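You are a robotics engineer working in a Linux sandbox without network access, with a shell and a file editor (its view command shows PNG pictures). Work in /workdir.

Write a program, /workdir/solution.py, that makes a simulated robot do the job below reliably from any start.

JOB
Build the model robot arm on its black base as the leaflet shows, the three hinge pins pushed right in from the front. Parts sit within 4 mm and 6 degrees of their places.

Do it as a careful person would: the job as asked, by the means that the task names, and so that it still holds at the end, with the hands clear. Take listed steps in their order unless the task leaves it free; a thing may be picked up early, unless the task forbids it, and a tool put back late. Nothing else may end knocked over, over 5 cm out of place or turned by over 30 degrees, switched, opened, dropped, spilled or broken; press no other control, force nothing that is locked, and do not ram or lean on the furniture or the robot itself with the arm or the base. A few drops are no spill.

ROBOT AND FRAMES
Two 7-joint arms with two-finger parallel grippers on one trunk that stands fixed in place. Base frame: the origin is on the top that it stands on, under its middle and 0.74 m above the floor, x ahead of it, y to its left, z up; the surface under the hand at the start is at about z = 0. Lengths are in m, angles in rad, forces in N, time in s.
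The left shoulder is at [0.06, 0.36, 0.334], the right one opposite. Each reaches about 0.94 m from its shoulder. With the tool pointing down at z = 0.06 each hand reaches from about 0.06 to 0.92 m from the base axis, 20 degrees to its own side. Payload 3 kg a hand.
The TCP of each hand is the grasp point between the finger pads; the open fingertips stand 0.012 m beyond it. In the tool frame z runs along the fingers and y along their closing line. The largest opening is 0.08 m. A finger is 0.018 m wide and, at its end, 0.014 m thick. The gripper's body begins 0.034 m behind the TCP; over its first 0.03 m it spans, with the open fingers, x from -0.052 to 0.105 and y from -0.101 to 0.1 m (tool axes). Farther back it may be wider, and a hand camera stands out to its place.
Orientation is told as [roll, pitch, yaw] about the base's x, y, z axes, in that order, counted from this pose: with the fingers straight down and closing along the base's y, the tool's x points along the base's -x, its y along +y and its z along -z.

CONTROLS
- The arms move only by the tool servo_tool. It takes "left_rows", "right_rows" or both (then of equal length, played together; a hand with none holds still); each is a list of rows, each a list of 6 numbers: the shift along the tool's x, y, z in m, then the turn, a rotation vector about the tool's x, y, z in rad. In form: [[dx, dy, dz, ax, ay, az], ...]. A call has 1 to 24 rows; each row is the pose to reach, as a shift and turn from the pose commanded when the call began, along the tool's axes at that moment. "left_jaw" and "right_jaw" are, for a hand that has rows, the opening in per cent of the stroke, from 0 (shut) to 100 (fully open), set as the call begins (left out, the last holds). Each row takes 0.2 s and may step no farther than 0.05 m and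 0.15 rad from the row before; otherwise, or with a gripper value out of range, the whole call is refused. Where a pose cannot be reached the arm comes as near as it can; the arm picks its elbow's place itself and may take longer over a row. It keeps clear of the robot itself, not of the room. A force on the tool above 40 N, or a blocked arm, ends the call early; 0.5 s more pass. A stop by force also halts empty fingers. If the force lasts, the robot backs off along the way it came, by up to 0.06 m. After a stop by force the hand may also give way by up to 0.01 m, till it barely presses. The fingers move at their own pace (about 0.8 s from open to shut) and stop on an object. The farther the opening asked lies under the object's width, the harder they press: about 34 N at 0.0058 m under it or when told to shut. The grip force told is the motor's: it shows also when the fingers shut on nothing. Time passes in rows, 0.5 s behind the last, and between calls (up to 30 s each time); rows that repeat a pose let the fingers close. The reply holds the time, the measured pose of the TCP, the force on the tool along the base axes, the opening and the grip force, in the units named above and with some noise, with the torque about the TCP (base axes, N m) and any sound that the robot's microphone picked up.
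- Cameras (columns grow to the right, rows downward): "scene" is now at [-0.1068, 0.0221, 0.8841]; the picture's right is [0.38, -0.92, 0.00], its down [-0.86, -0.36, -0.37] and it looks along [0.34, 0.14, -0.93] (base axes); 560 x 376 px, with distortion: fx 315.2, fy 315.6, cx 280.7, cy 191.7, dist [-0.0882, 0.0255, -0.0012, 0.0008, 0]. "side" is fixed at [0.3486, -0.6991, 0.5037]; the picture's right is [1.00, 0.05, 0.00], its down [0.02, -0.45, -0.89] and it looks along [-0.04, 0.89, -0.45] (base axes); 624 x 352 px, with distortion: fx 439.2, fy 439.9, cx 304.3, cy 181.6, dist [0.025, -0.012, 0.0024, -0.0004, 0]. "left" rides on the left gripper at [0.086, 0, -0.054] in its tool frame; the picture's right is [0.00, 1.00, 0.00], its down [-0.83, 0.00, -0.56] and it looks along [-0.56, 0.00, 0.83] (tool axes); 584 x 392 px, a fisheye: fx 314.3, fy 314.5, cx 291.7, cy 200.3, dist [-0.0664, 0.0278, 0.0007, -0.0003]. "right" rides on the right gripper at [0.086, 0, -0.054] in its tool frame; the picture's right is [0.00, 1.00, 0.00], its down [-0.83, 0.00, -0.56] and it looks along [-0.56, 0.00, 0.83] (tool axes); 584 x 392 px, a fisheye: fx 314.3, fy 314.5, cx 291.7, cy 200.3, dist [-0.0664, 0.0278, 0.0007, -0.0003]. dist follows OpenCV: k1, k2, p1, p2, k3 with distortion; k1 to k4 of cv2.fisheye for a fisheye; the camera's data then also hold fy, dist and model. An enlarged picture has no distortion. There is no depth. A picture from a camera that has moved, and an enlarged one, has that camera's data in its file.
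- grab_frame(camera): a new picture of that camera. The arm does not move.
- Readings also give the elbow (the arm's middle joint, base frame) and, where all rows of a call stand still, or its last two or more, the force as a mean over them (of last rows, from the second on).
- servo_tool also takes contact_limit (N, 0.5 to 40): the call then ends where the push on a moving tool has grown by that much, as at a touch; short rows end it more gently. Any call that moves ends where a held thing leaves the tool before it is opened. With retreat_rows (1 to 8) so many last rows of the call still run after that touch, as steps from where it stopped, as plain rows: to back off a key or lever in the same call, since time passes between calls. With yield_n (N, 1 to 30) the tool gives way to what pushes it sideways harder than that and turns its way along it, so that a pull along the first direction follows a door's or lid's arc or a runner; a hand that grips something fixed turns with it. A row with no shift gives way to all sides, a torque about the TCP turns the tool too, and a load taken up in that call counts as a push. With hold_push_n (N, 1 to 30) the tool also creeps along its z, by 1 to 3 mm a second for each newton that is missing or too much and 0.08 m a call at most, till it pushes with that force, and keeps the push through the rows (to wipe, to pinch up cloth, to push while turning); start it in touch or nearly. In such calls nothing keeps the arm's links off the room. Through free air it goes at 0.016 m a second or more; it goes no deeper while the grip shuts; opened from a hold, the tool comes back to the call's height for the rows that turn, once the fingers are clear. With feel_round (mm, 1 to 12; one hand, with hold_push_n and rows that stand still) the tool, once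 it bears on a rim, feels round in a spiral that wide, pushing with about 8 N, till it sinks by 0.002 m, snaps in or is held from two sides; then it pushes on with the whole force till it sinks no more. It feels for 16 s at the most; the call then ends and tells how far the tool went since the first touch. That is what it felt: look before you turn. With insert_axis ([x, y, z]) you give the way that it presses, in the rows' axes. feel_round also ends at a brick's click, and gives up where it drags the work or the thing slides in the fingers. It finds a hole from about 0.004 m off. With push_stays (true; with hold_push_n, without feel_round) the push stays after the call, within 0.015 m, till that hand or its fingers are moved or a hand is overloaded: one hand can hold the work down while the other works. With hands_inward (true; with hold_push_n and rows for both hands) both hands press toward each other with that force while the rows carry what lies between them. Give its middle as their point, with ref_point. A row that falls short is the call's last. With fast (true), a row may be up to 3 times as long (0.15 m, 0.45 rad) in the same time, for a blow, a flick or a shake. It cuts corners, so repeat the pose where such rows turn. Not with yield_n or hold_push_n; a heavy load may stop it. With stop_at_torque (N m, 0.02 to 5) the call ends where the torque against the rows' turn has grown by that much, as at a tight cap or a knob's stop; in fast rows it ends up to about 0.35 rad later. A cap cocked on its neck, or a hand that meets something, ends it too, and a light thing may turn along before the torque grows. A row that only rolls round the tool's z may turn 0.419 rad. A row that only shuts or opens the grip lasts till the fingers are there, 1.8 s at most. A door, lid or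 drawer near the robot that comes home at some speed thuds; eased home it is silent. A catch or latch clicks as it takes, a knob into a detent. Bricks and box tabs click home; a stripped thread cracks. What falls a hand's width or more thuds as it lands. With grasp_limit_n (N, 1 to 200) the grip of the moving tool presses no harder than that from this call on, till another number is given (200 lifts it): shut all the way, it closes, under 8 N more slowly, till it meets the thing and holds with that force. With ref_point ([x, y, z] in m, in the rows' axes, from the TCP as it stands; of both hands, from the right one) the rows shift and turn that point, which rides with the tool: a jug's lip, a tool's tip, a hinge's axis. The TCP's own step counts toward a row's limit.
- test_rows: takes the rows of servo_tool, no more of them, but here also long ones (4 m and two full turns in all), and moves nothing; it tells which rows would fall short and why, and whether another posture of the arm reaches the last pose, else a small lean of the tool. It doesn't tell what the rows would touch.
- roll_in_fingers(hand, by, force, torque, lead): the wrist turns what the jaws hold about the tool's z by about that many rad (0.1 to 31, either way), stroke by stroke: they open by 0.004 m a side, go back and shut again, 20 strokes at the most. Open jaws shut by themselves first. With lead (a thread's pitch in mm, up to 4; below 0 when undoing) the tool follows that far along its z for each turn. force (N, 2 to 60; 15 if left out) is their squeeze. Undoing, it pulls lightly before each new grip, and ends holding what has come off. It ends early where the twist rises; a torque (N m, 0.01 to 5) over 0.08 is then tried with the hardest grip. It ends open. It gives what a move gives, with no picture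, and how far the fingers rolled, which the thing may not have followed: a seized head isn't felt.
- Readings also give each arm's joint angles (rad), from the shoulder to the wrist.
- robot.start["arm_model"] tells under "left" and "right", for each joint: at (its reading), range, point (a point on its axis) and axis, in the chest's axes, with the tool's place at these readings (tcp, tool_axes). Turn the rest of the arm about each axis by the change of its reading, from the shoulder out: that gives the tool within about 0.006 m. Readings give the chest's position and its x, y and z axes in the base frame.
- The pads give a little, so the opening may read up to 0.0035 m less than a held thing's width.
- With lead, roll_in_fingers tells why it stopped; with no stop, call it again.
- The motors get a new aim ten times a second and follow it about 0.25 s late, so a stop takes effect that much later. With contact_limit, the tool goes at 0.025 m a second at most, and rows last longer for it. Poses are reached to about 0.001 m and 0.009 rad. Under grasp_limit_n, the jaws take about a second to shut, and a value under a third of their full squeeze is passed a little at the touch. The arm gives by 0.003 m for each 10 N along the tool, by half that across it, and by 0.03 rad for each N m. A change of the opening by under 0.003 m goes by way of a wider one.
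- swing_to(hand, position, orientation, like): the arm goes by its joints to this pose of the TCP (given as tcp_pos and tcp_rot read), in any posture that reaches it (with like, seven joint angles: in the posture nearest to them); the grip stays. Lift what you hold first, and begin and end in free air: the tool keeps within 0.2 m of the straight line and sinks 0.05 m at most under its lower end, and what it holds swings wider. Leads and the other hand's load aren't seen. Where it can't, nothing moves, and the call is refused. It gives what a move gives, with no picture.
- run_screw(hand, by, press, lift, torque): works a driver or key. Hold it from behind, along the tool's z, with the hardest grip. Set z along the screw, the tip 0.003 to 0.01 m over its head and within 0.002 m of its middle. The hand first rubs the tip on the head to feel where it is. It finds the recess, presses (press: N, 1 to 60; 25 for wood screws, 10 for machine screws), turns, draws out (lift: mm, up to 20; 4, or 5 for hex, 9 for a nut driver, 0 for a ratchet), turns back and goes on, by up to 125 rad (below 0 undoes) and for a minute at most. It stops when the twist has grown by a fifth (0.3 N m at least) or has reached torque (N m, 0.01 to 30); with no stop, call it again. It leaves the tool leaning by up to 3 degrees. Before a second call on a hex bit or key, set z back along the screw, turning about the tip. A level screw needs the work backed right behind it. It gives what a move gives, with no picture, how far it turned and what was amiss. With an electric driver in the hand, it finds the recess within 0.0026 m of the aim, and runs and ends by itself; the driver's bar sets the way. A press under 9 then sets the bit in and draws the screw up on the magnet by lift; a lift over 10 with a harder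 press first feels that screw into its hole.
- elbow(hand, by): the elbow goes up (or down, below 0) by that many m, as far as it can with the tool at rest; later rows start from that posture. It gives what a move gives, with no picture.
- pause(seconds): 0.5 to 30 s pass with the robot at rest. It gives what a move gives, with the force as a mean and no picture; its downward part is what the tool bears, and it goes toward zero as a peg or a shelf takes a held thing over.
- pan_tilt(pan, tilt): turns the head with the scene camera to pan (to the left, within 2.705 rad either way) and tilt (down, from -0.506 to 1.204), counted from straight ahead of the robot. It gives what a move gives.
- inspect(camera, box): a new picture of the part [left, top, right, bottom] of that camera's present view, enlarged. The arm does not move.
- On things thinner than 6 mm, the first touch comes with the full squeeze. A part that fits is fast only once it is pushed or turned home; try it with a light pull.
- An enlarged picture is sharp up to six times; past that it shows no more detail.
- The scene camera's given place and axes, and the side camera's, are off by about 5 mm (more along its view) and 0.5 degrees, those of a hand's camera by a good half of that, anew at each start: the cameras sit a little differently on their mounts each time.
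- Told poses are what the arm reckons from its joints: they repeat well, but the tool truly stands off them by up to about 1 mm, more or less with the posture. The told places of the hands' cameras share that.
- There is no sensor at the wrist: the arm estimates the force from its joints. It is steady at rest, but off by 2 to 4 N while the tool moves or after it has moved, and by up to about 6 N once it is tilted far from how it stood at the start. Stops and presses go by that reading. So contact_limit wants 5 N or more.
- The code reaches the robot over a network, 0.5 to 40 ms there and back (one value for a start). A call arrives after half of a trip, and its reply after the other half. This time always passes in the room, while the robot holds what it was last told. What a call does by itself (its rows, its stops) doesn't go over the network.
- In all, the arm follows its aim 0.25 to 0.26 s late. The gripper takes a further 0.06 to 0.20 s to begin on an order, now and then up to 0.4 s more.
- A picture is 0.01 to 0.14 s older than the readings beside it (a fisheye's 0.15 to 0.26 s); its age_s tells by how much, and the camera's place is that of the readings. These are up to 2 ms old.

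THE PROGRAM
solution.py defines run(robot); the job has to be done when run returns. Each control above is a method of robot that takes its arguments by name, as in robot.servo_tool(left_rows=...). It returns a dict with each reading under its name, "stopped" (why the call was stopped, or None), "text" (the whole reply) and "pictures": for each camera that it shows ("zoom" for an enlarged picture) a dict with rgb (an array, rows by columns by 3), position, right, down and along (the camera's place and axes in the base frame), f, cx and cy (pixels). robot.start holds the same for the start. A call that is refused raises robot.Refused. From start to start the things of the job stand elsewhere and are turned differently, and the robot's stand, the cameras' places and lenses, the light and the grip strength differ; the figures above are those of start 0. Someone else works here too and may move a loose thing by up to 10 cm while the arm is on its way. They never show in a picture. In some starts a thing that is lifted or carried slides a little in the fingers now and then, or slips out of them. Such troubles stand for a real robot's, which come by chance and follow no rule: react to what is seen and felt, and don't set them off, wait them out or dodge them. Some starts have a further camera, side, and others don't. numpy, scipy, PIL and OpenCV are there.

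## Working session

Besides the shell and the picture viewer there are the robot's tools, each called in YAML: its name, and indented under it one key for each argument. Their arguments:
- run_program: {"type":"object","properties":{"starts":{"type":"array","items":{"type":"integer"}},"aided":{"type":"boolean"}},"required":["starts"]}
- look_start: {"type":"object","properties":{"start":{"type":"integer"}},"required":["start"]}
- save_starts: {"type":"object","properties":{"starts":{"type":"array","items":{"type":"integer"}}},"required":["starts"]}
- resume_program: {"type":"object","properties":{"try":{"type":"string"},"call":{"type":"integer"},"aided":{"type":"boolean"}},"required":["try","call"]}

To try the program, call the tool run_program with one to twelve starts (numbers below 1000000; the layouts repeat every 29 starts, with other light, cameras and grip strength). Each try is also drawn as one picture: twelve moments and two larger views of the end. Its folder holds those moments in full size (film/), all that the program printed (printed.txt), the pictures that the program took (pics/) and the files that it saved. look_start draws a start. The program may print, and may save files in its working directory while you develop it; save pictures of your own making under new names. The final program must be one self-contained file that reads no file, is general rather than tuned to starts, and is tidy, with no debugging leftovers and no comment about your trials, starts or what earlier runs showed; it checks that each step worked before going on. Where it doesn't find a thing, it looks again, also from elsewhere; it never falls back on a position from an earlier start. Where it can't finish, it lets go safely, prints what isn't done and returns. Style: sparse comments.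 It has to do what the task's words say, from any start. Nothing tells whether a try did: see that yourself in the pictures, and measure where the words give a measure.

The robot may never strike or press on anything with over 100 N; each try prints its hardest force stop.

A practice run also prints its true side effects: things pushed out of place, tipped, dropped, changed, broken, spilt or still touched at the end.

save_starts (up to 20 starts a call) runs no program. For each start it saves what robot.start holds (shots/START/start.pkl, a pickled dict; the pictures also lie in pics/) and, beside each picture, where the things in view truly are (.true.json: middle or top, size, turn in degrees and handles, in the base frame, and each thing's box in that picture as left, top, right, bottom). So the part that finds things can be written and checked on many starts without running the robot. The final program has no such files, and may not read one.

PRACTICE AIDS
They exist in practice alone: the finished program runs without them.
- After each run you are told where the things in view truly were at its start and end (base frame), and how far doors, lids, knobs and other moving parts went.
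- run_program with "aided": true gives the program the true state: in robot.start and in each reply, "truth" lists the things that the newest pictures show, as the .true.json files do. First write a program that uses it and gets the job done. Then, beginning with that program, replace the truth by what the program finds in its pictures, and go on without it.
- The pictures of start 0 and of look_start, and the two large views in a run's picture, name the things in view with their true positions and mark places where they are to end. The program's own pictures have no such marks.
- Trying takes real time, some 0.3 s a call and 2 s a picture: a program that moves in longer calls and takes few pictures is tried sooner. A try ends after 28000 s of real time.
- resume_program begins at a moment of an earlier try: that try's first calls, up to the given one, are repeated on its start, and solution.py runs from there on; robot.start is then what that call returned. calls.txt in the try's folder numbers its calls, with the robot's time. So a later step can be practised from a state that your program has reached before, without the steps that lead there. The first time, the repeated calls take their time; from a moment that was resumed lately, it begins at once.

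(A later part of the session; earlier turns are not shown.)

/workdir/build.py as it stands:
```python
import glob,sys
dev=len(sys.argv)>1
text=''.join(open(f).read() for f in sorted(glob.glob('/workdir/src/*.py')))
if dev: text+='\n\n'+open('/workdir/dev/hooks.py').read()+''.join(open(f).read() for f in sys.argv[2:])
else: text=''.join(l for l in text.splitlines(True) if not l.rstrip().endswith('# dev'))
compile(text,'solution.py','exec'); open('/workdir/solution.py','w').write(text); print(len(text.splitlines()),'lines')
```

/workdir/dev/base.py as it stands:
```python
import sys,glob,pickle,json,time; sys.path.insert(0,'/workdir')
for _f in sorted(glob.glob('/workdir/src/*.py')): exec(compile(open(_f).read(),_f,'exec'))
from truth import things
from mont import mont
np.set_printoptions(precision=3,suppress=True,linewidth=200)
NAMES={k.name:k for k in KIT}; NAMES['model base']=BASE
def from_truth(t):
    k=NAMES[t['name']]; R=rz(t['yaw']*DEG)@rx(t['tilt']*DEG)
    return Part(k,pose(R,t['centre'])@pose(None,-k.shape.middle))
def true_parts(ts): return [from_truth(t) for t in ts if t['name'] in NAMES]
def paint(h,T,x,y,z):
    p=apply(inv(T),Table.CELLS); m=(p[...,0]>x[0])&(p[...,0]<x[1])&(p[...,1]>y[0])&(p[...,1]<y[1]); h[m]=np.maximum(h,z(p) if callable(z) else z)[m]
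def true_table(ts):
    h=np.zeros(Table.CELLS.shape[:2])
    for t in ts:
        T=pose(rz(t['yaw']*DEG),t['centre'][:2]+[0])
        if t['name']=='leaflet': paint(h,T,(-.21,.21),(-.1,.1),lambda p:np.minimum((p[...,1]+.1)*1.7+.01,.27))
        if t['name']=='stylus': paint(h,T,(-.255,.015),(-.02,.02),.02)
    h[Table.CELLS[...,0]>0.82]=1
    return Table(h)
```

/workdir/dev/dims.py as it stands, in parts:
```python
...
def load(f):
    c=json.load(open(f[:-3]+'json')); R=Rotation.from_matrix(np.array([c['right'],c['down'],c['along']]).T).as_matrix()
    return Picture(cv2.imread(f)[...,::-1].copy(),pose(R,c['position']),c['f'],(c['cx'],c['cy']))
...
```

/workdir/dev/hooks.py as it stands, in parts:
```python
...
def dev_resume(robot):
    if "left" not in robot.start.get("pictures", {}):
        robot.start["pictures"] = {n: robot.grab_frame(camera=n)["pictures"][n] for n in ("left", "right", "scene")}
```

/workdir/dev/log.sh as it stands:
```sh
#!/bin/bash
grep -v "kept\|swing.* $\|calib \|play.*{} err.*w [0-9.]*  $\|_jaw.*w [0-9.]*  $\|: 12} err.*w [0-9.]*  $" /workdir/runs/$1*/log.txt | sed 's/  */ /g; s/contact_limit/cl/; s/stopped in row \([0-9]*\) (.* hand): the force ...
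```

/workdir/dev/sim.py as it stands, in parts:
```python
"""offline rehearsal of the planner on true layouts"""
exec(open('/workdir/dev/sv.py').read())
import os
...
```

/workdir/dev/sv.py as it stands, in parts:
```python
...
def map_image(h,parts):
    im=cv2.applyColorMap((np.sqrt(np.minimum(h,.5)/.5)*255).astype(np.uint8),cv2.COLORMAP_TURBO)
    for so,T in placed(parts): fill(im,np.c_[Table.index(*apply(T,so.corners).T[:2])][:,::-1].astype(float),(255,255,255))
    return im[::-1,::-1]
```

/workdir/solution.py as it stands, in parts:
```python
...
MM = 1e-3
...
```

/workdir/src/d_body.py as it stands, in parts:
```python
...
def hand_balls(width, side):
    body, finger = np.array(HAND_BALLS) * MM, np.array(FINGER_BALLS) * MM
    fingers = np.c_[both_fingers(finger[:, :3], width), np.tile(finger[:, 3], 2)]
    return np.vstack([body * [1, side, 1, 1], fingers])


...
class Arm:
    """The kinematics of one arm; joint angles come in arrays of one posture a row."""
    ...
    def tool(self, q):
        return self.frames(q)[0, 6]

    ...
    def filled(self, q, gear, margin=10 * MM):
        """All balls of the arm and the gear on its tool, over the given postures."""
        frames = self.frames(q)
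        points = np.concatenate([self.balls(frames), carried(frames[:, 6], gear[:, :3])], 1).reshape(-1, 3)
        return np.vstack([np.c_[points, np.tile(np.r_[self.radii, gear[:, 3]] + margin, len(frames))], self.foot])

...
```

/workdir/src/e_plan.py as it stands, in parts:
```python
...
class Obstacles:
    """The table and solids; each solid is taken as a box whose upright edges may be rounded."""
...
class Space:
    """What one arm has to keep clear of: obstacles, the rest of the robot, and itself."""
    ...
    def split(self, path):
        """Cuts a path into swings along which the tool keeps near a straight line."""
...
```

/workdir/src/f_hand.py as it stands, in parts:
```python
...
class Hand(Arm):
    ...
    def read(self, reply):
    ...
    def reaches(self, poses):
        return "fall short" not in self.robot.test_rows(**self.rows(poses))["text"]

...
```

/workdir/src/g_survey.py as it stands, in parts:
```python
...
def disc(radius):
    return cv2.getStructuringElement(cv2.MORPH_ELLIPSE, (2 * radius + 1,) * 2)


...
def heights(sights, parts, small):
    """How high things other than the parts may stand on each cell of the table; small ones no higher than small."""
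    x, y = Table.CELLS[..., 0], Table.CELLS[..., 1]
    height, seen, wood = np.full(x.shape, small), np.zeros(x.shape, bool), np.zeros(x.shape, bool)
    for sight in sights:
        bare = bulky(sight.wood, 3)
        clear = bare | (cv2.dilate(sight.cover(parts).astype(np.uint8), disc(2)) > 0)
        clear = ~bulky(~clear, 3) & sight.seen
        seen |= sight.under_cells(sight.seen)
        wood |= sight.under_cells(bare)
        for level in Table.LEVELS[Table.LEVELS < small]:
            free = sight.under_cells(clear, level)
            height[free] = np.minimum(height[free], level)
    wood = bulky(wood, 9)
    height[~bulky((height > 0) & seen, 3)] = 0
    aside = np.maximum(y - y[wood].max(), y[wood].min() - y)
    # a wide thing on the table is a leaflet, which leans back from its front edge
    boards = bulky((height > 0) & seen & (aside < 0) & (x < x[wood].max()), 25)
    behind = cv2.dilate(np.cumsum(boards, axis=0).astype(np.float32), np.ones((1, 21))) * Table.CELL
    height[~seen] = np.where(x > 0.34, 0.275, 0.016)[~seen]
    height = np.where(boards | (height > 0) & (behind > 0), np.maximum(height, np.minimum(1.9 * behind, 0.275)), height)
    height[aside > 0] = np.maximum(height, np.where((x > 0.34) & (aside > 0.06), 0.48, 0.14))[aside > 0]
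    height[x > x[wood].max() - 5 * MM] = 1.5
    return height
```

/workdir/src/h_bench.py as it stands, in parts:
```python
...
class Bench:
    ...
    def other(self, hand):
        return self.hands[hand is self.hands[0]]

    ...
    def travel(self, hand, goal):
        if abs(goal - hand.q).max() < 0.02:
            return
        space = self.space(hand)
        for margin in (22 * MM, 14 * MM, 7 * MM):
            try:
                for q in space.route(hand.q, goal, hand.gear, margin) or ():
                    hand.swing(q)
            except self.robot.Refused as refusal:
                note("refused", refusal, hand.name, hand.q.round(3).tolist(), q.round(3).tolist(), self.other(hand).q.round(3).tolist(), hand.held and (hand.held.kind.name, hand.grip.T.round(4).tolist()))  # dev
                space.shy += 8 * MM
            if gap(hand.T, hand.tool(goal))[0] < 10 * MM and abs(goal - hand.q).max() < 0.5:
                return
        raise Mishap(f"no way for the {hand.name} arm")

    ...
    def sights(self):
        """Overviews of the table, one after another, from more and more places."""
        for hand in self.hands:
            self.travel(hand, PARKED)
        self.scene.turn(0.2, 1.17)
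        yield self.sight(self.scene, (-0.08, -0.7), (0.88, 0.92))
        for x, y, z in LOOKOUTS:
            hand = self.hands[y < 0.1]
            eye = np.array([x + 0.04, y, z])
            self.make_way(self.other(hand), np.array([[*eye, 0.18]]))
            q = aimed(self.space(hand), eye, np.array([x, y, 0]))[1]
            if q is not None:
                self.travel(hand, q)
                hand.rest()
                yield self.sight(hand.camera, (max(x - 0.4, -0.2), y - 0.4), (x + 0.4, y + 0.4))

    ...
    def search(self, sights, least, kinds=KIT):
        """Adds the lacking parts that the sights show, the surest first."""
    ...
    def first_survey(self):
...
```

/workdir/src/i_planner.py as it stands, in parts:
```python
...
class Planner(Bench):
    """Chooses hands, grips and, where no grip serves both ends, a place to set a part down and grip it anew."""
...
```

run_program:
  starts: [13,14,12]
  aided: true

```text
start 13: the program ran to its end; ended at 69 s after 68 calls; force stops 0; side effects: none; picture: runs/024_start13/film.png
truly, at the start (base frame, m): model base middle [0.268, 0.05, 0.032], turned -115.0 degrees; dial ring middle [0.101, -0.021, 0.005], turned -134.0 degrees; turret middle [0.209, 0.281, 0.035], turned 160.0 degrees; lower arm middle [0.276, 0.187, 0.01], turned -113.0 degrees; elbow housing middle [0.352, 0.332, 0.045], turned -102.0 degrees; forearm middle [0.116, -0.165, 0.016], turned -159.0 degrees; wrist housing middle [0.439, -0.248, 0.018], turned -147.0 degrees; hinge pin middle [0.284, -0.128, 0.014], turned -92.0 degrees; hinge pin middle [0.282, -0.178, 0.014], turned -92.0 degrees; hinge pin middle [0.28, -0.228, 0.014], turned -92.0 degrees; axis motor middle [0.1, 0.092, 0.02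], turned -91.0 degrees; axis motor middle [0.151, -0.244, 0.02], turned 124.0 degrees; axis motor middle [0.279, -0.304, 0.02], turned -177.0 degrees; tool flange middle [0.208, -0.327, 0.018], turned 77.0 degrees; stylus middle [0.353, -0.343, 0.046], turned -89.0 degrees; leaflet middle [0.566, 0.032, 0.133], turned -93.0 degrees
truly, at the end (base frame, m): model base middle [0.268, 0.05, 0.032], turned -115.0 degrees; dial ring middle [0.101, -0.021, 0.005], turned -134.0 degrees; turret middle [0.209, 0.281, 0.035], turned 160.0 degrees; lower arm middle [0.276, 0.187, 0.01], turned -113.0 degrees; elbow housing middle [0.352, 0.332, 0.045], turned -102.0 degrees; forearm middle [0.116, -0.165, 0.016], turned -159.0 degrees; wrist housing middle [0.439, -0.248, 0.018], turned -147.0 degrees; hinge pin middle [0.284, -0.128, 0.014], turned -92.0 degrees; hinge pin middle [0.282, -0.178, 0.014], turned -92.0 degrees; hinge pin middle [0.28, -0.228, 0.014], turned -92.0 degrees; axis motor middle [0.1, 0.092, 0.02], turned -91.0 degrees; axis motor middle [0.151, -0.244, 0.02], turned 124.0 degrees; axis motor middle [0.279, -0.304, 0.02], turned -177.0 degrees; tool flange middle [0.208, -0.327, 0.018], turned 77.0 degrees; stylus middle [0.353, -0.343, 0.046], turned -89.0 degrees; leaflet middle [0.566, 0.032, 0.133], turned -93.0 degrees

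start 14: the program ran to its end; ended at 113 s after 112 calls; force stops 0; side effects: none; picture: runs/024_start14/film.png
truly, at the start (base frame, m): model base middle [0.316, 0.244, 0.032], turned 51.0 degrees; dial ring middle [0.182, 0.373, 0.005], turned 170.0 degrees; turret middle [0.077, 0.499, 0.035], turned 45.0 degrees; lower arm middle [0.305, 0.385, 0.01], turned -71.0 degrees; elbow housing middle [0.368, 0.52, 0.045], turned -122.0 degrees; forearm middle [0.124, 0.235, 0.016], turned 49.0 degrees; wrist housing middle [0.182, -0.167, 0.018], turned -26.0 degrees; hinge pin middle [0.271, 0.002, 0.014], turned -87.0 degrees; hinge pin middle [0.273, -0.049, 0.014], turned -87.0 degrees; hinge pin middle [0.275, -0.098, 0.014], turned -87.0 degrees; axis motor middle [0.194, 0.037, 0.02], turned 158.0 degrees; axis motor middle [0.276, 0.089, 0.02], turned -1.0 degrees; axis motor middle [0.264, -0.199, 0.02], turned 19.0 degrees; tool flange middle [0.166, -0.087, 0.018], turned 15.0 degrees; stylus middle [0.346, -0.14, 0.046], turned -108.0 degrees; leaflet middle [0.57, 0.239, 0.133], turned -92.0 degrees
truly, at the end (base frame, m): model base middle [0.316, 0.244, 0.032], turned 51.0 degrees; dial ring middle [0.182, 0.373, 0.005], turned 170.0 degrees; turret middle [0.077, 0.499, 0.035], turned 45.0 degrees; lower arm middle [0.305, 0.385, 0.01], turned -71.0 degrees; elbow housing middle [0.368, 0.52, 0.045], turned -122.0 degrees; forearm middle [0.124, 0.235, 0.016], turned 49.0 degrees; wrist housing middle [0.182, -0.167, 0.018], turned -26.0 degrees; hinge pin middle [0.271, 0.002, 0.014], turned -87.0 degrees; hinge pin middle [0.273, -0.049, 0.014], turned -87.0 degrees; hinge pin middle [0.275, -0.098, 0.014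], turned -87.0 degrees; axis motor middle [0.194, 0.037, 0.02], turned 158.0 degrees; axis motor middle [0.276, 0.089, 0.02], turned -1.0 degrees; axis motor middle [0.264, -0.199, 0.02], turned 19.0 degrees; tool flange middle [0.166, -0.087, 0.018], turned 15.0 degrees; stylus middle [0.346, -0.14, 0.046], turned -108.0 degrees

start 12: the program crashed; ended at 15 s after 37 calls; force stops 0; side effects: none; picture: runs/024_start12/film.png
truly, at the start (base frame, m): model base middle [0.3, 0.085, 0.032], turned 0.0 degrees; dial ring middle [0.136, 0.056, 0.005], turned 128.0 degrees; turret middle [0.207, 0.299, 0.035], turned 71.0 degrees; lower arm middle [0.367, 0.223, 0.01], turned -92.0 degrees; elbow housing middle [0.371, 0.321, 0.045], turned 161.0 degrees; forearm middle [0.443, 0.085, 0.016], turned -84.0 degrees; wrist housing middle [0.204, -0.078, 0.018], turned -122.0 degrees; hinge pin middle [0.32, -0.088, 0.014], turned -111.0 degrees; hinge pin middle [0.301, -0.135, 0.014], turned -111.0 degrees; hinge pin middle [0.284, -0.181, 0.014], turned -111.0 degrees; axis motor middle [0.497, -0.299, 0.02], turned 150.0 degrees; axis motor middle [0.517, -0.137, 0.02], turned 48.0 degrees; axis motor middle [0.455, -0.022, 0.02], turned 166.0 degrees; tool flange middle [0.317, -0.018, 0.018], turned -29.0 degrees; stylus middle [0.405, -0.297, 0.046], turned -90.0 degrees; leaflet middle [0.641, 0.119, 0.133], turned -93.0 degrees
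truly, at the end (base frame, m): model base middle [0.3, 0.085, 0.032], turned 0.0 degrees; dial ring middle [0.136, 0.056, 0.005], turned 128.0 degrees; turret middle [0.207, 0.299, 0.035], turned 71.0 degrees; lower arm middle [0.367, 0.223, 0.01], turned -92.0 degrees; elbow housing middle [0.371, 0.321, 0.045], turned 161.0 degrees; forearm middle [0.443, 0.085, 0.016], turned -84.0 degrees; wrist housing middle [0.204, -0.078, 0.018], turned -122.0 degrees; hinge pin middle [0.32, -0.088, 0.014], turned -111.0 degrees; hinge pin middle [0.301, -0.135, 0.014], turned -111.0 degrees; hinge pin middle [0.284, -0.181, 0.014], turned -111.0 degrees; axis motor middle [0.497, -0.299, 0.02], turned 150.0 degrees; axis motor middle [0.517, -0.137, 0.02], turned 48.0 degrees; axis motor middle [0.455, -0.022, 0.02], turned 166.0 degrees; tool flange middle [0.317, -0.018, 0.018], turned -29.0 degrees; stylus middle [0.405, -0.297, 0.046], turned -90.0 degrees; pin rest middle [0.304, -0.136, 0.008], turned -111.0 degrees
Traceback (most recent call last):
  File "solution.py", line 1928, in run
    job.first_survey()
    ~~~~~~~~~~~~~~~~^^
  File "solution.py", line 1693, in first_survey
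    self.calibrate(base)
    ~~~~~~~~~~~~~~^^^^^^
  File "solution.py", line 1741, in calibrate
    self.make_way(self.other(hand), hand.filled(hand.solve(pose(FINGERS_DOWN, base.middle + 0.2 * EZ))[0][::4], hand.gear))
    ~~~~~~~~~~~~~^^^^^^^^^^^^^^^^^^^^^^^^^^^^^^^^^^^^^^^^^^^^^^^^^^^^^^^^^^^^^^^^^^^^^^^^^^^^^^^^^^^^^^^^^^^^^^^^^^^^^^^^^^
  File "solution.py", line 1600, in make_way
    self.travel(hand, q[costs.argmin()])
    ~~~~~~~~~~~^^^^^^^^^^^^^^^^^^^^^^^^^
  File "solution.py", line 1589, in travel
    raise Mishap(f"no way for the {hand.name} arm")
<run_path>.Mishap: no way for the right arm
```

```bash
cd /workdir && for s in 13 14 12; do echo == $s; grep -v "kept\|swing\|play" runs/024_start$s/log.txt | sed 's/  */ /g' | awk '/found/{printf "%s:%s ", substr($3,1,4), $0~/scene/?"s":"h"; match($0,/ [01] [01]\.[0-9]+/); printf "%s; ", substr($0,RSTART+3,4); next} {print substr($0,1,230)}' | grep -v "calib \|still" ; done; ls -la --time-style=full-iso runs/024_start1*/log.txt
```

```text
== 13
 7 calibrated [ 6.27 -1.13 -0.05 1.59 0.91 3.13] [[-0.39 1.18 -0.78 3.34 2.43 4.44] [ 1.77 2.89 -0.38 10.59 -3.47 -0.69]] sd [0.16 0.16 0.35 0.65 0.65 2.3 0.39 0.38 1.45 1.4 1.62 2.17 0.36 0.36 1.44 1.26 1.49 2.21]
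 8 matched [0.9] [array([ 3.9 , -1.75, 0.52, -0.17, -2.1 , 2.04])]
part:s 0.93; pin:s 0.86; dial:h 0.90; lowe:s 0.90; fore:s 0.88; elbo:s 0.88; turr:s 0.88; wris:s 0.95; axis:s 0.91; axis:s 0.89; axis:s 0.86; styl:s 0.90; hing:s 0.86; tool:s 0.85; hing:s 0.83; hing:s 0.82;  21 matched [0.93, 0.88, 0.9, 0.95, 0.91, 0.9, 0.87, 0.88, 0.98, 0.91, 0.9, 0.87, 0.85, 0.78, 0.82, 0.79, 0.77] [array([-0.43, 0.6 , -4.65, -1.36, -2.43, 1.78]), array([ 0.37, 0.22, 0.24, 1.06, -1.03, -0.41]), array([ 0.46, -0.01,
 21 survey 1 3 lacking []
== 14
 7 calibrated [ 0.74 -11.27 0.01 -2.86 0.47 -1.95] [[-1.35 1.41 1.29 4.25 4.38 -0.02] [-0.94 -0.4 -3.43 4.53 3.14 -4.08]] sd [0.16 0.17 0.34 0.7 0.7 2.34 0.42 0.4 1.44 1.45 1.83 2.09 0.42 0.42 1.45 1.58 1.77 2.26]
 7 matched [0.95] [array([ 1.1 , -4.03, -0.11, -6.38, 0.27, -3.07])]
part:s 0.89; pin:s 0.86; lowe:s 0.89; fore:s 0.87; elbo:s 0.93; wris:s 0.88; axis:s 0.89; axis:s 0.88; tool:s 0.87; styl:s 0.90; hing:s 0.87; hing:s 0.86; hing:h 0.88; axis:s 0.84; dial:h 0.79;  22 matched [0.86, 0.89, 0.93, 0.92, 0.81, 0.86, 0.91, 0.94, 0.9, 0.93, 0.85, 0.79, 0.87, 0.8, 0.87, 0.84] [array([ 0.63, 1.72, -0.23, -1.18, 0.86, -1.09]), array([ 0.36, -0.44, 0.46, -0.73, -1.84, -0.86]), array([ 0.84, -0.44, -0
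turr:h 0.86;  29 survey 1 7 lacking []
== 12
base:s 0.96; 
-rw-r--r-- 1 agent agent  693 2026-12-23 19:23:41.557654985 +0000 runs/024_start12/log.txt
-rw-r--r-- 1 agent agent 4480 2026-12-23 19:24:54.263883921 +0000 runs/024_start13/log.txt
-rw-r--r-- 1 agent agent 6947 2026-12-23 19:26:12.933129871 +0000 runs/024_start14/log.txt
```

```bash
cd /workdir && cat runs/024_start12/log.txt | cut -c1-200; cat runs/024_start12/calls.txt | tail -4 | cut -c1-250; ls runs/024_start12/ runs/024_start12/pics | head -20 | tr '\n' ' '
```

```text
    0 play left 4 {} err [-0.1  0.3  0.3  0.  -2.   0. ] F [-0.8  1.6 -0.5] w 0.080  
    0 play right 4 {} err [ 0.1  0.1  0.7  0.  -1.   0. ] F [-0.7 -0.1  1.4] w 0.080  
    0 swing left t 4.900 dq [ 0.03  0.01 -0.02 -0.01 -0.01  0.    0.01] err [ 1.14 -0.5   0.03  0.    1.59  0.  ] 
    0 swing right t 6.300 dq [ 0.01  0.   -0.01 -0.   -0.    0.    0.  ] err [-0.46  0.2   0.24  0.    0.59  0.  ] 
    2 swing left t 10.800 dq [-0.03  0.01  0.03 -0.    0.01 -0.   -0.01] err [ 0.55 -0.3  -0.31 -3.93  2.08 -2.93] 
    3 swing right t 14.000 dq [ 0.03  0.   -0.02  0.   -0.01 -0.    0.01] err [-0.21  0.44 -0.02 -1.39 -3.25  3.79] 
    6   found base scene 0 0.961 [0.31 0.09 0.03] 0.229
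34 15.2 s inspect
35 15.2 s inspect
36 15.3 s inspect
37 15.4 s inspect
runs/024_start12/: calls.txt film film.png log.txt pics printed.txt solution.py  runs/024_start12/pics: 000_left.json 000_left.png 000_right.json 000_right.png 000_scene.json 000_scene.png 000_side.json 000_side.png 007_scene.json 007_scene.png 
```

```bash
cd /workdir && export OMP_NUM_THREADS=1 OPENBLAS_NUM_THREADS=1 && ls runs/024_start12/pics | grep png | tr '\n' ' ' | cut -c1-300; echo; head -12 runs/024_start12/calls.txt | tr '\n' ';'; du -sh runs runs/024_start13; df -h . | tail -1
cat >> dev/hooks.py <<'E'
class Recorder:
    def __init__(self, robot):
        self.robot, self.Refused, self.start = robot, robot.Refused, robot.start
        self.save("start", {}, robot.start)
    def save(self, name, args, reply):
        if isinstance(reply, dict):
            reply = dict(reply, pictures={k: {a: b for a, b in v.items() if a != "rgb"} for k, v in (reply.get("pictures") or {}).items()})
        with open("calls.pkl", "ab") as f: pickle.dump((name, args, reply), f)
    def __getattr__(self, name):
        def call(**args):
            try: reply = getattr(self.robot, name)(**args)
            except self.Refused as e: self.save(name, args, str(e)); raise
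            self.save(name, args, reply); return reply
        return call
E
cat > dev/replay.py <<'E'
"""replay(RUN_dir) -> a robot that serves the recorded replies"""
exec(open('/workdir/dev/sv.py').read())
def keep(*a,**k): pass
def keep_survey(*a): pass
def odd(r): return ''
class End(BaseException): pass
class Replay:
    class Refused(Exception): pass
    def __init__(self,run):
        self.dir=glob.glob(f'/workdir/runs/{run}*')[0]; self.calls=[]; self.n=0
        with open(self.dir+'/calls.pkl','rb') as f:
            while True:
                try: self.calls.append(pickle.load(f))
                except EOFError: break
        self.files={}
        for f in sorted(glob.glob(self.dir+'/pics/*.png'),key=lambda f:int(f.split('/')[-1].split('_')[0])): self.files.setdefault(f.split('_')[-1][:-4],[]).append(f)
        self.start=self.fill(self.calls[0][2])
    def fill(self,r):
        for k,v in r['pictures'].items(): v['rgb']=cv2.imread(self.files[k].pop(0))[...,::-1].copy()
        return r
    def __getattr__(self,name):
        def call(**a):
            self.n+=1
            if self.n>=len(self.calls): raise End('end of record')
            n,args,r=self.calls[self.n]
            if n!=name: raise End(f'diverged at {self.n}: {name} vs {n}')
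            if isinstance(r,str): raise self.Refused(r)
            return self.fill(r)
        return call
def frames_of(e):
    out=[]; tb=e.__traceback__
    while tb: out.append(tb.tb_frame); tb=tb.tb_next
    return {f.f_code.co_name:f.f_locals for f in out}
E
cat > dev/x_survey.py <<'E'
def run(robot):
    job = Planner(Recorder(robot))
    job.first_survey()
E
python build.py dev dev/x_survey.py
```

```text
000_left.png 000_right.png 000_scene.png 000_side.png 007_scene.png 008_zoom.png 009_zoom.png 010_zoom.png 011_zoom.png 012_zoom.png 013_zoom.png 014_zoom.png 015_zoom.png 016_zoom.png 017_zoom.png 018_zoom.png 019_zoom.png 020_zoom.png 023_left.png 024_zoom.png 025_zoom.png 026_zoom.png 027_zoom.pn

1 1.6 s servo_tool;2 2.9 s servo_tool;3 4.9 s swing_to;4 6.3 s swing_to;5 7.4 s pan_tilt;6 7.4 s grab_frame;7 7.5 s inspect;8 7.5 s inspect;9 7.6 s inspect;10 7.7 s inspect;11 7.8 s inspect;12 7.9 s inspect;698M	runs
/dev/vda        252G  2.3G   79G   3% /
1942 lines
```

run_program:
  starts: [12,15]
  aided: true

```text
start 12: the program crashed; ended at 15 s after 37 calls; force stops 0; side effects: none; picture: runs/025_start12/film.png
truly, at the start (base frame, m): model base middle [0.3, 0.085, 0.032], turned 0.0 degrees; dial ring middle [0.136, 0.056, 0.005], turned 128.0 degrees; turret middle [0.207, 0.299, 0.035], turned 71.0 degrees; lower arm middle [0.367, 0.223, 0.01], turned -92.0 degrees; elbow housing middle [0.371, 0.321, 0.045], turned 161.0 degrees; forearm middle [0.443, 0.085, 0.016], turned -84.0 degrees; wrist housing middle [0.204, -0.078, 0.018], turned -122.0 degrees; hinge pin middle [0.32, -0.088, 0.014], turned -111.0 degrees; hinge pin middle [0.301, -0.135, 0.014], turned -111.0 degrees; hinge pin middle [0.284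, -0.181, 0.014], turned -111.0 degrees; axis motor middle [0.497, -0.299, 0.02], turned 150.0 degrees; axis motor middle [0.517, -0.137, 0.02], turned 48.0 degrees; axis motor middle [0.455, -0.022, 0.02], turned 166.0 degrees; tool flange middle [0.317, -0.018, 0.018], turned -29.0 degrees; stylus middle [0.405, -0.297, 0.046], turned -90.0 degrees; leaflet middle [0.641, 0.119, 0.133], turned -93.0 degrees
truly, at the end (base frame, m): model base middle [0.3, 0.085, 0.032], turned 0.0 degrees; dial ring middle [0.136, 0.056, 0.005], turned 128.0 degrees; turret middle [0.207, 0.299, 0.035], turned 71.0 degrees; lower arm middle [0.367, 0.223, 0.01], turned -92.0 degrees; elbow housing middle [0.371, 0.321, 0.045], turned 161.0 degrees; forearm middle [0.443, 0.085, 0.016], turned -84.0 degrees; wrist housing middle [0.204, -0.078, 0.018], turned -122.0 degrees; hinge pin middle [0.32, -0.088, 0.014], turned -111.0 degrees; hinge pin middle [0.301, -0.135, 0.014], turned -111.0 degrees; hinge pin middle [0.284, -0.181, 0.014], turned -111.0 degrees; axis motor middle [0.497, -0.299, 0.02], turned 150.0 degrees; axis motor middle [0.517, -0.137, 0.02], turned 48.0 degrees; axis motor middle [0.455, -0.022, 0.02], turned 166.0 degrees; tool flange middle [0.317, -0.018, 0.018], turned -29.0 degrees; stylus middle [0.405, -0.297, 0.046], turned -90.0 degrees; pin rest middle [0.304, -0.136, 0.008], turned -111.0 degrees
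Traceback (most recent call last):
  File "solution.py", line 1942, in run
    job.first_survey()
    ~~~~~~~~~~~~~~~~^^
  File "solution.py", line 1693, in first_survey
    self.calibrate(base)
    ~~~~~~~~~~~~~~^^^^^^
  File "solution.py", line 1741, in calibrate
    self.make_way(self.other(hand), hand.filled(hand.solve(pose(FINGERS_DOWN, base.middle + 0.2 * EZ))[0][::4], hand.gear))
    ~~~~~~~~~~~~~^^^^^^^^^^^^^^^^^^^^^^^^^^^^^^^^^^^^^^^^^^^^^^^^^^^^^^^^^^^^^^^^^^^^^^^^^^^^^^^^^^^^^^^^^^^^^^^^^^^^^^^^^^
  File "solution.py", line 1600, in make_way
    self.travel(hand, q[costs.argmin()])
    ~~~~~~~~~~~^^^^^^^^^^^^^^^^^^^^^^^^^
  File "solution.py", line 1589, in travel
    raise Mishap(f"no way for the {hand.name} arm")
<run_path>.Mishap: no way for the right arm

start 15: the program crashed; ended at 43 s after 56 calls; force stops 0; side effects: none; picture: runs/025_start15/film.png
truly, at the start (base frame, m): model base middle [0.359, 0.243, 0.032], turned -166.0 degrees; dial ring middle [0.197, 0.288, 0.005], turned 60.0 degrees; turret middle [0.309, 0.547, 0.035], turned -135.0 degrees; lower arm middle [0.357, 0.351, 0.01], turned -88.0 degrees; elbow housing middle [0.348, 0.423, 0.045], turned -177.0 degrees; forearm middle [0.286, -0.219, 0.016], turned 175.0 degrees; wrist housing middle [0.473, 0.22, 0.018], turned 87.0 degrees; hinge pin middle [0.278, -0.036, 0.014], turned -110.0 degrees; hinge pin middle [0.26, -0.083, 0.014], turned -110.0 degrees; hinge pin middle [0.243, -0.129, 0.014], turned -110.0 degrees; axis motor middle [0.24, 0.117, 0.02], turned -164.0 degrees; axis motor middle [0.092, 0.082, 0.02], turned -161.0 degrees; axis motor middle [0.178, -0.198, 0.02], turned 154.0 degrees; tool flange middle [0.484, 0.02, 0.018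], turned 176.0 degrees; stylus middle [0.402, -0.145, 0.046], turned -90.0 degrees; leaflet middle [0.638, 0.182, 0.133], turned -96.0 degrees
truly, at the end (base frame, m): model base middle [0.359, 0.243, 0.032], turned -166.0 degrees; dial ring middle [0.197, 0.288, 0.005], turned 60.0 degrees; turret middle [0.309, 0.547, 0.035], turned -135.0 degrees; lower arm middle [0.357, 0.351, 0.01], turned -88.0 degrees; elbow housing middle [0.348, 0.423, 0.045], turned -177.0 degrees; forearm middle [0.286, -0.219, 0.016], turned 175.0 degrees; wrist housing middle [0.473, 0.22, 0.018], turned 87.0 degrees; hinge pin middle [0.278, -0.036, 0.014], turned -110.0 degrees; hinge pin middle [0.26, -0.083, 0.014], turned -110.0 degrees; hinge pin middle [0.243, -0.129, 0.014], turned -110.0 degrees; axis motor middle [0.24, 0.117, 0.02], turned -164.0 degrees; axis motor middle [0.092, 0.082, 0.02], turned -161.0 degrees; axis motor middle [0.178, -0.198, 0.02], turned 154.0 degrees; tool flange middle [0.484, 0.02, 0.018], turned 176.0 degrees; stylus middle [0.402, -0.145, 0.046], turned -90.0 degrees; pin rest middle [0.263, -0.084, 0.008], turned -110.0 degrees
Traceback (most recent call last):
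  File "solution.py", line 1942, in run
    job.first_survey()
    ~~~~~~~~~~~~~~~~^^
  File "solution.py", line 1693, in first_survey
    self.calibrate(base)
    ~~~~~~~~~~~~~~^^^^^^
  File "solution.py", line 1752, in calibrate
    self.travel(hand, q[k])
    ~~~~~~~~~~~^^^^^^^^^^^^
  File "solution.py", line 1589, in travel
    raise Mishap(f"no way for the {hand.name} arm")
<run_path>.Mishap: no way for the right arm
```

```bash
cd /workdir && export OMP_NUM_THREADS=1 OPENBLAS_NUM_THREADS=1 && cat > /tmp/r1.py <<'E'
exec(open('/workdir/dev/replay.py').read())
for r in ('025_start12','025_start15'):
    try:
        job=Planner(Replay(r)); job.first_survey()
    except Mishap as e:
        L=frames_of(e)['travel']; h,sp,goal=L['hand'],L['space'],L['goal']
        print(r,h.q,h.T[:3,3],goal,h.tool(goal)[:3,3], job.other(h).q, job.other(h).T[:3,3])
        room=sp.room(np.linspace(h.q,goal,12),h.gear); print((room.min(1)*1e3).round(),room.argmin(1))
        print('table only',(sp.obstacles.room(h.filled(h.q,h.gear,0)[5:-13,:3],h.filled(h.q,h.gear,0)[5:-13,3]).min()))
E
python /tmp/r1.py
```

```text
025_start12 [ 0.033 -0.422  0.592  2.215  0.269  1.958 -0.021] [ 0.268 -0.13   0.405] [-1.8  -0.3   0.    1.8   0.    1.64  0.  ] [-0.042 -0.799  0.563] [-0.169 -0.3   -0.295  1.876 -0.405  2.136 -0.538] [0.316 0.6   0.524]
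[ 3.  3.  4.  4.  4.  4.  4.  5.  8. 13. 19. 22.] [5 5 5 5 6 6 6 6 6 6 5 5]
table only 0.0029999999999999957
025_start15 [ 0.031 -0.426  0.592  2.217  0.271  1.953 -0.021] [ 0.268 -0.129  0.404] [ 1.796  0.474 -0.561  2.287  0.419  0.104  0.135] [0.302 0.182 0.125] [-0.99   0.     0.387  2.1    0.     1.639  0.   ] [0.4   0.593 0.307]
[  3.   3.   4.   4.   4.  -7. -27. -20.   2.  13.  19.  22.] [ 5  5  5  5  6 34 34 41 41  6  5  5]
table only 0.0029999999999999957
```

```bash
cd /workdir && export OMP_NUM_THREADS=1 OPENBLAS_NUM_THREADS=1 && cat > /tmp/r1.py <<'E'
exec(open('/workdir/dev/replay.py').read())
try:
    job=Planner(Replay('025_start12')); job.first_survey()
except Mishap as e:
    L=frames_of(e)['first_survey']; S=L['sights']
    ims=[map_image(heights(S,job.parts,.1),job.parts)]
    for s in S[::2]:
        im=s.picture.rgb.clip(0,255).astype(np.uint8)[...,::-1].copy(); im[s.picture.blind]//=2; im[s.picture.blind,2]+=60; im=np.rot90(im); ims.append(cv2.resize(im,(int(310*im.shape[1]/im.shape[0]),310),interpolation=cv2.INTER_AREA))
    cv2.imwrite('/tmp/a.png',np.hstack(ims))
E
python /tmp/r1.py
```

```text
(no output)
```

View /tmp/a.png

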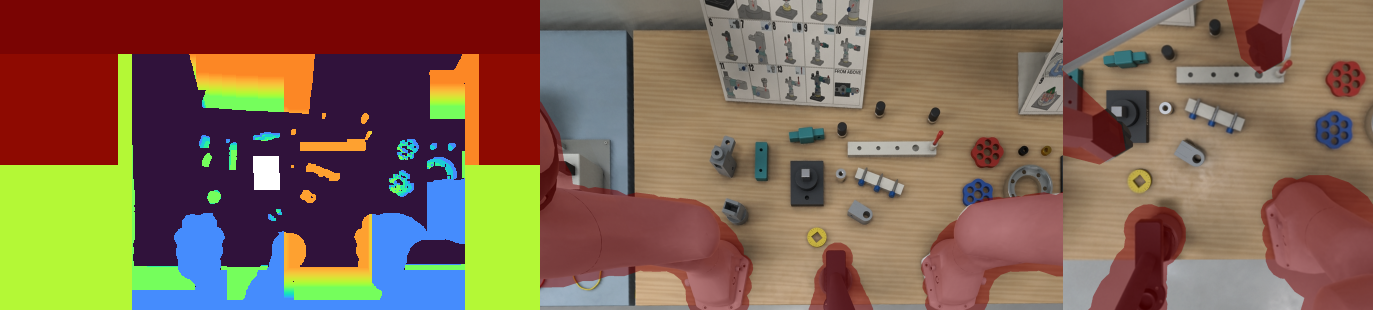

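```bash
cd /workdir && export OMP_NUM_THREADS=1 OPENBLAS_NUM_THREADS=1 && python - <<'E'
p='/workdir/src/g_survey.py'; s=open(p).read()
s=s.replace("(aside < 0) & (x < x[wood].max()), 25)","(aside < 0) & (x > 0.3) & (x < x[wood].max()), 25)")
s=s.replace('''    height = np.where(boards | (height > 0) & (behind > 0), np.maximum(height, np.minimum(1.9 * behind, 0.275)), height)
''','''    sloping = (height > 0) & (cv2.dilate(boards.astype(np.uint8), disc(10)) > 0)
    height[sloping] = np.maximum(height, np.minimum(1.9 * behind, 0.275))[sloping]
''')
open(p,'w').write(s)
p='/workdir/src/h_bench.py'; s=open(p).read()
s=s.replace("max(x - 0.4, -0.2)","max(x - 0.4, -0.1)").replace("(22 * MM, 14 * MM, 7 * MM)","(22 * MM, 14 * MM, 7 * MM, 3 * MM)")
open(p,'w').write(s)
E
cat dev/x_self.py; ls runs | tr '\n' ' '; grep -l "self" runs/*/solution.py | head -0; for d in runs/01[0-3]*; do ls $d | grep -v "film\|pics\|calls\|solution" | tr '\n' ' '; done
```

```text
def run(robot):
    job = Job(robot); rng = np.random.default_rng(int(robot.start["left_tcp_pos"][0]*1e4))
    job.table = Table(np.where(Table.CELLS[..., 0] > 0.33, 0.28, 0.1)); job.parts=[Part(RING,pose(None,(2,2,0)))]
    free = Obstacles(None, placed(job.parts))
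    out = []
    for setup in range(8):
        for hand in job.hands:
            for _ in range(200):
                q = PARKED + rng.normal(0, 1, 7) * [0.8, 0.25, 0.5, 0.3, 0.4, 0.3, 1.2]
                q[5] = q[1]*0 + rng.uniform(0.7, 1.8)
                if hand.slack(q) > 0.2 and job.space(hand).room(q, hand.gear).min() > 10 * MM and hand.tool(q)[2,3]>0.33 and hand.tool(q)[0,3]<0.55:
                    try: job.travel(hand, q)
                    except Mishap as e: note(e)
                    break
        for hand in job.hands:
            other = job.other(hand)
            space = Space(hand, free, other.filled(other.q, other.gear)); space.shy = 0
            n = 0
            for _ in range(600):
                c = [hand.shoulder, other.shoulder, np.zeros(3), other.shoulder][rng.integers(4)]
                a = rng.uniform(-1.7, 1.7); r = rng.uniform(0.05, 0.14)
                T = pose(turn(rng.normal(0, 0.4, 3)) @ rz(rng.uniform(-3.1, 3.1)) @ FINGERS_DOWN, (c[0] + r * np.cos(a), c[1] + r * np.sin(a), rng.uniform(0.01, 0.16)))
                V = shifted(T, [rng.uniform(.1,.2)*np.cos(a), rng.uniform(.1,.2)*np.sin(a), rng.uniform(0,.15)])
                first = straight(hand.T, V, 20 * MM); poses = first + straight(V, T, 5 * MM)
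                trail = hand.follow(hand.q, poses)[0][0]
                room = space.room(trail, hand.gear).min(1)
                k = np.argmax(room < 39 * MM)
                if room[-1] > -5 * MM or k <= len(first): continue
                poses = poses[:k + 20]
                if not hand.follow(hand.q, poses)[1][0]: continue
                rows = [V] + poses[k - 1:]
                steps = inv(hand.T) @ np.array(rows)
                try: r = robot.test_rows(**{hand.name + "_rows": np.c_[steps[:, :3, 3], rotvec(steps[:, :3, :3])].tolist()})
                except robot.Refused as e: note(e); continue
                out.append(dict(hand=hand.name, other=other.q, trail=trail[k - 1:k + 20], text=r["text"]))
                n += 1
                if n >= 22: break
            pickle.dump(out, open("self.pkl", "wb")); note(setup, hand.name, n)
003_start0 004_start0 005_start0 006_start0 007_start24 007_start4 008_start0 009_start17 009_start22 010_start11 011_start11 012_start11 013_start11 014_start11 015_start11 015_start18 016_start19 017_start19 018_start19 019_start19 020_start19 021_start10 021_start22 022_start17 022_start5 023_start0 023_start1 023_start2 023_start3 023_start39 023_start4 023_start46 023_start51 023_start6 023_start7 023_start8 023_start9 024_start12 024_start13 024_start14 025_start12 025_start15 log.txt looks.pkl printed.txt log.txt printed.txt log.txt printed.txt log.txt printed.txt self.pkl 
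```

```bash
cd /workdir && export OMP_NUM_THREADS=1 OPENBLAS_NUM_THREADS=1 && cat > /tmp/sc.py <<'E'
exec(open('/workdir/dev/sv.py').read())
import re,collections
D=pickle.load(open(glob.glob('/workdir/runs/013_*/self.pkl')[0],'rb')); st=pickle.load(open('/workdir/shots/11/start.pkl','rb'))
A={n:Arm(st,n) for n in('left','right')}
print(len(D)); print(collections.Counter(re.sub(r'[\d.]+','#',d['text'])[:150] for d in D).most_common(4))
res=collections.defaultdict(list)
for d in D:
    a=A[d['hand']]; o=A['left' if d['hand']=='right' else 'right']
    m=re.search(r'rows? (\d+)',d['text']) if 'fall short' in d['text'] else None
    k=int(m.group(1))-2 if m else len(d['trail'])-1
    if k<0: continue
    k=min(k,len(d['trail'])-1)
    sp=Space(a,Obstacles(None,[]),o.filled(d['other'],hand_balls(.08,o.side))); sp.shy=0
    room=sp.room(d['trail'][k],hand_balls(.08,a.side))[0]; p=a.tool(d['trail'][k])[:3,3]
    what=np.argmin([np.linalg.norm((p-c)[:2]) for c in (a.shoulder,o.shoulder,np.zeros(3))])
    res[['own','other','mast'][what],bool(m)].append(f'{room.min()*1e3:.0f}({room.argmin()})')
for k,v in res.items(): print(k,len(v),' '.join(sorted(v,key=lambda s:-float(s.split('(')[0])))[:520])
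E
python /tmp/sc.py
```

```text
170
[('every row is in reach', 57), ("right hand would fall short: row # (row #: the arm would meet the robot's body; short by # m and # rad; no clear posture reaches the last pose from he", 9), ("right hand would fall short: row #, #, #, #, #, #, #, #, #, #, #, #, #, #, #, # (row #: the arm would meet the robot's body; short by # m and # rad; n", 6), ('right hand would fall short: row #, #, #, #, #, #, #, #, # (row #: the arm would meet the other arm; short by # m and # rad; no clear posture reaches ', 6)]
('other', False) 5 0(18) -3(18) -8(26) -9(26) -50(26)
('other', True) 95 11(30) 11(34) 10(30) 9(40) 8(49) 8(34) 7(46) 6(34) 6(34) 6(40) 6(26) 5(55) 5(49) 5(55) 5(34) 4(34) 4(40) 4(46) 3(48) 3(34) 3(52) 3(31) 3(40) 3(31) 2(34) 2(55) 2(52) 2(55) 2(26) 2(52) 2(34) 2(32) 1(26) 1(40) 1(40) 1(41) 1(48) 0(34) -0(34) -0(52) 0(34) 0(41) 0(34) -0(55) -0(40) 0(40) -1(45) -1(55) -1(26) -2(31) -2(48) -3(52) -3(46) -4(34) -4(31) -4(46) -4(26) -5(45) -5(30) -5(46) -5(40) -6(26) -7(41) -7(45) -7(45) -7(41) -7(46) -8(48) -8(48) -10(34) -10(26) -10(26) -10(48) -11(40) -12(26) -13(40) -13(46) -14(41) -14(
('mast', True) 18 -14(46) -15(34) -15(50) -18(44) -19(40) -19(40) -19(46) -20(40) -21(45) -24(48) -25(26) -25(46) -26(45) -28(46) -28(40) -30(54) -30(45) -32(45)
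('mast', False) 52 23(46) 21(23) 13(26) 5(56) 3(52) 2(52) 2(26) 1(52) 1(55) -0(40) -3(55) -3(55) -5(46) -5(46) -5(26) -6(36) -7(52) -7(40) -8(55) -8(55) -8(48) -10(46) -10(26) -11(40) -11(26) -12(22) -13(45) -13(26) -15(40) -15(48) -17(26) -18(34) -18(34) -20(46) -20(56) -23(40) -24(39) -24(45) -24(26) -24(54) -24(46) -26(26) -27(57) -28(54) -29(40) -29(38) -31(52) -31(52) -32(55) -36(44) -37(53) -37(40)
```

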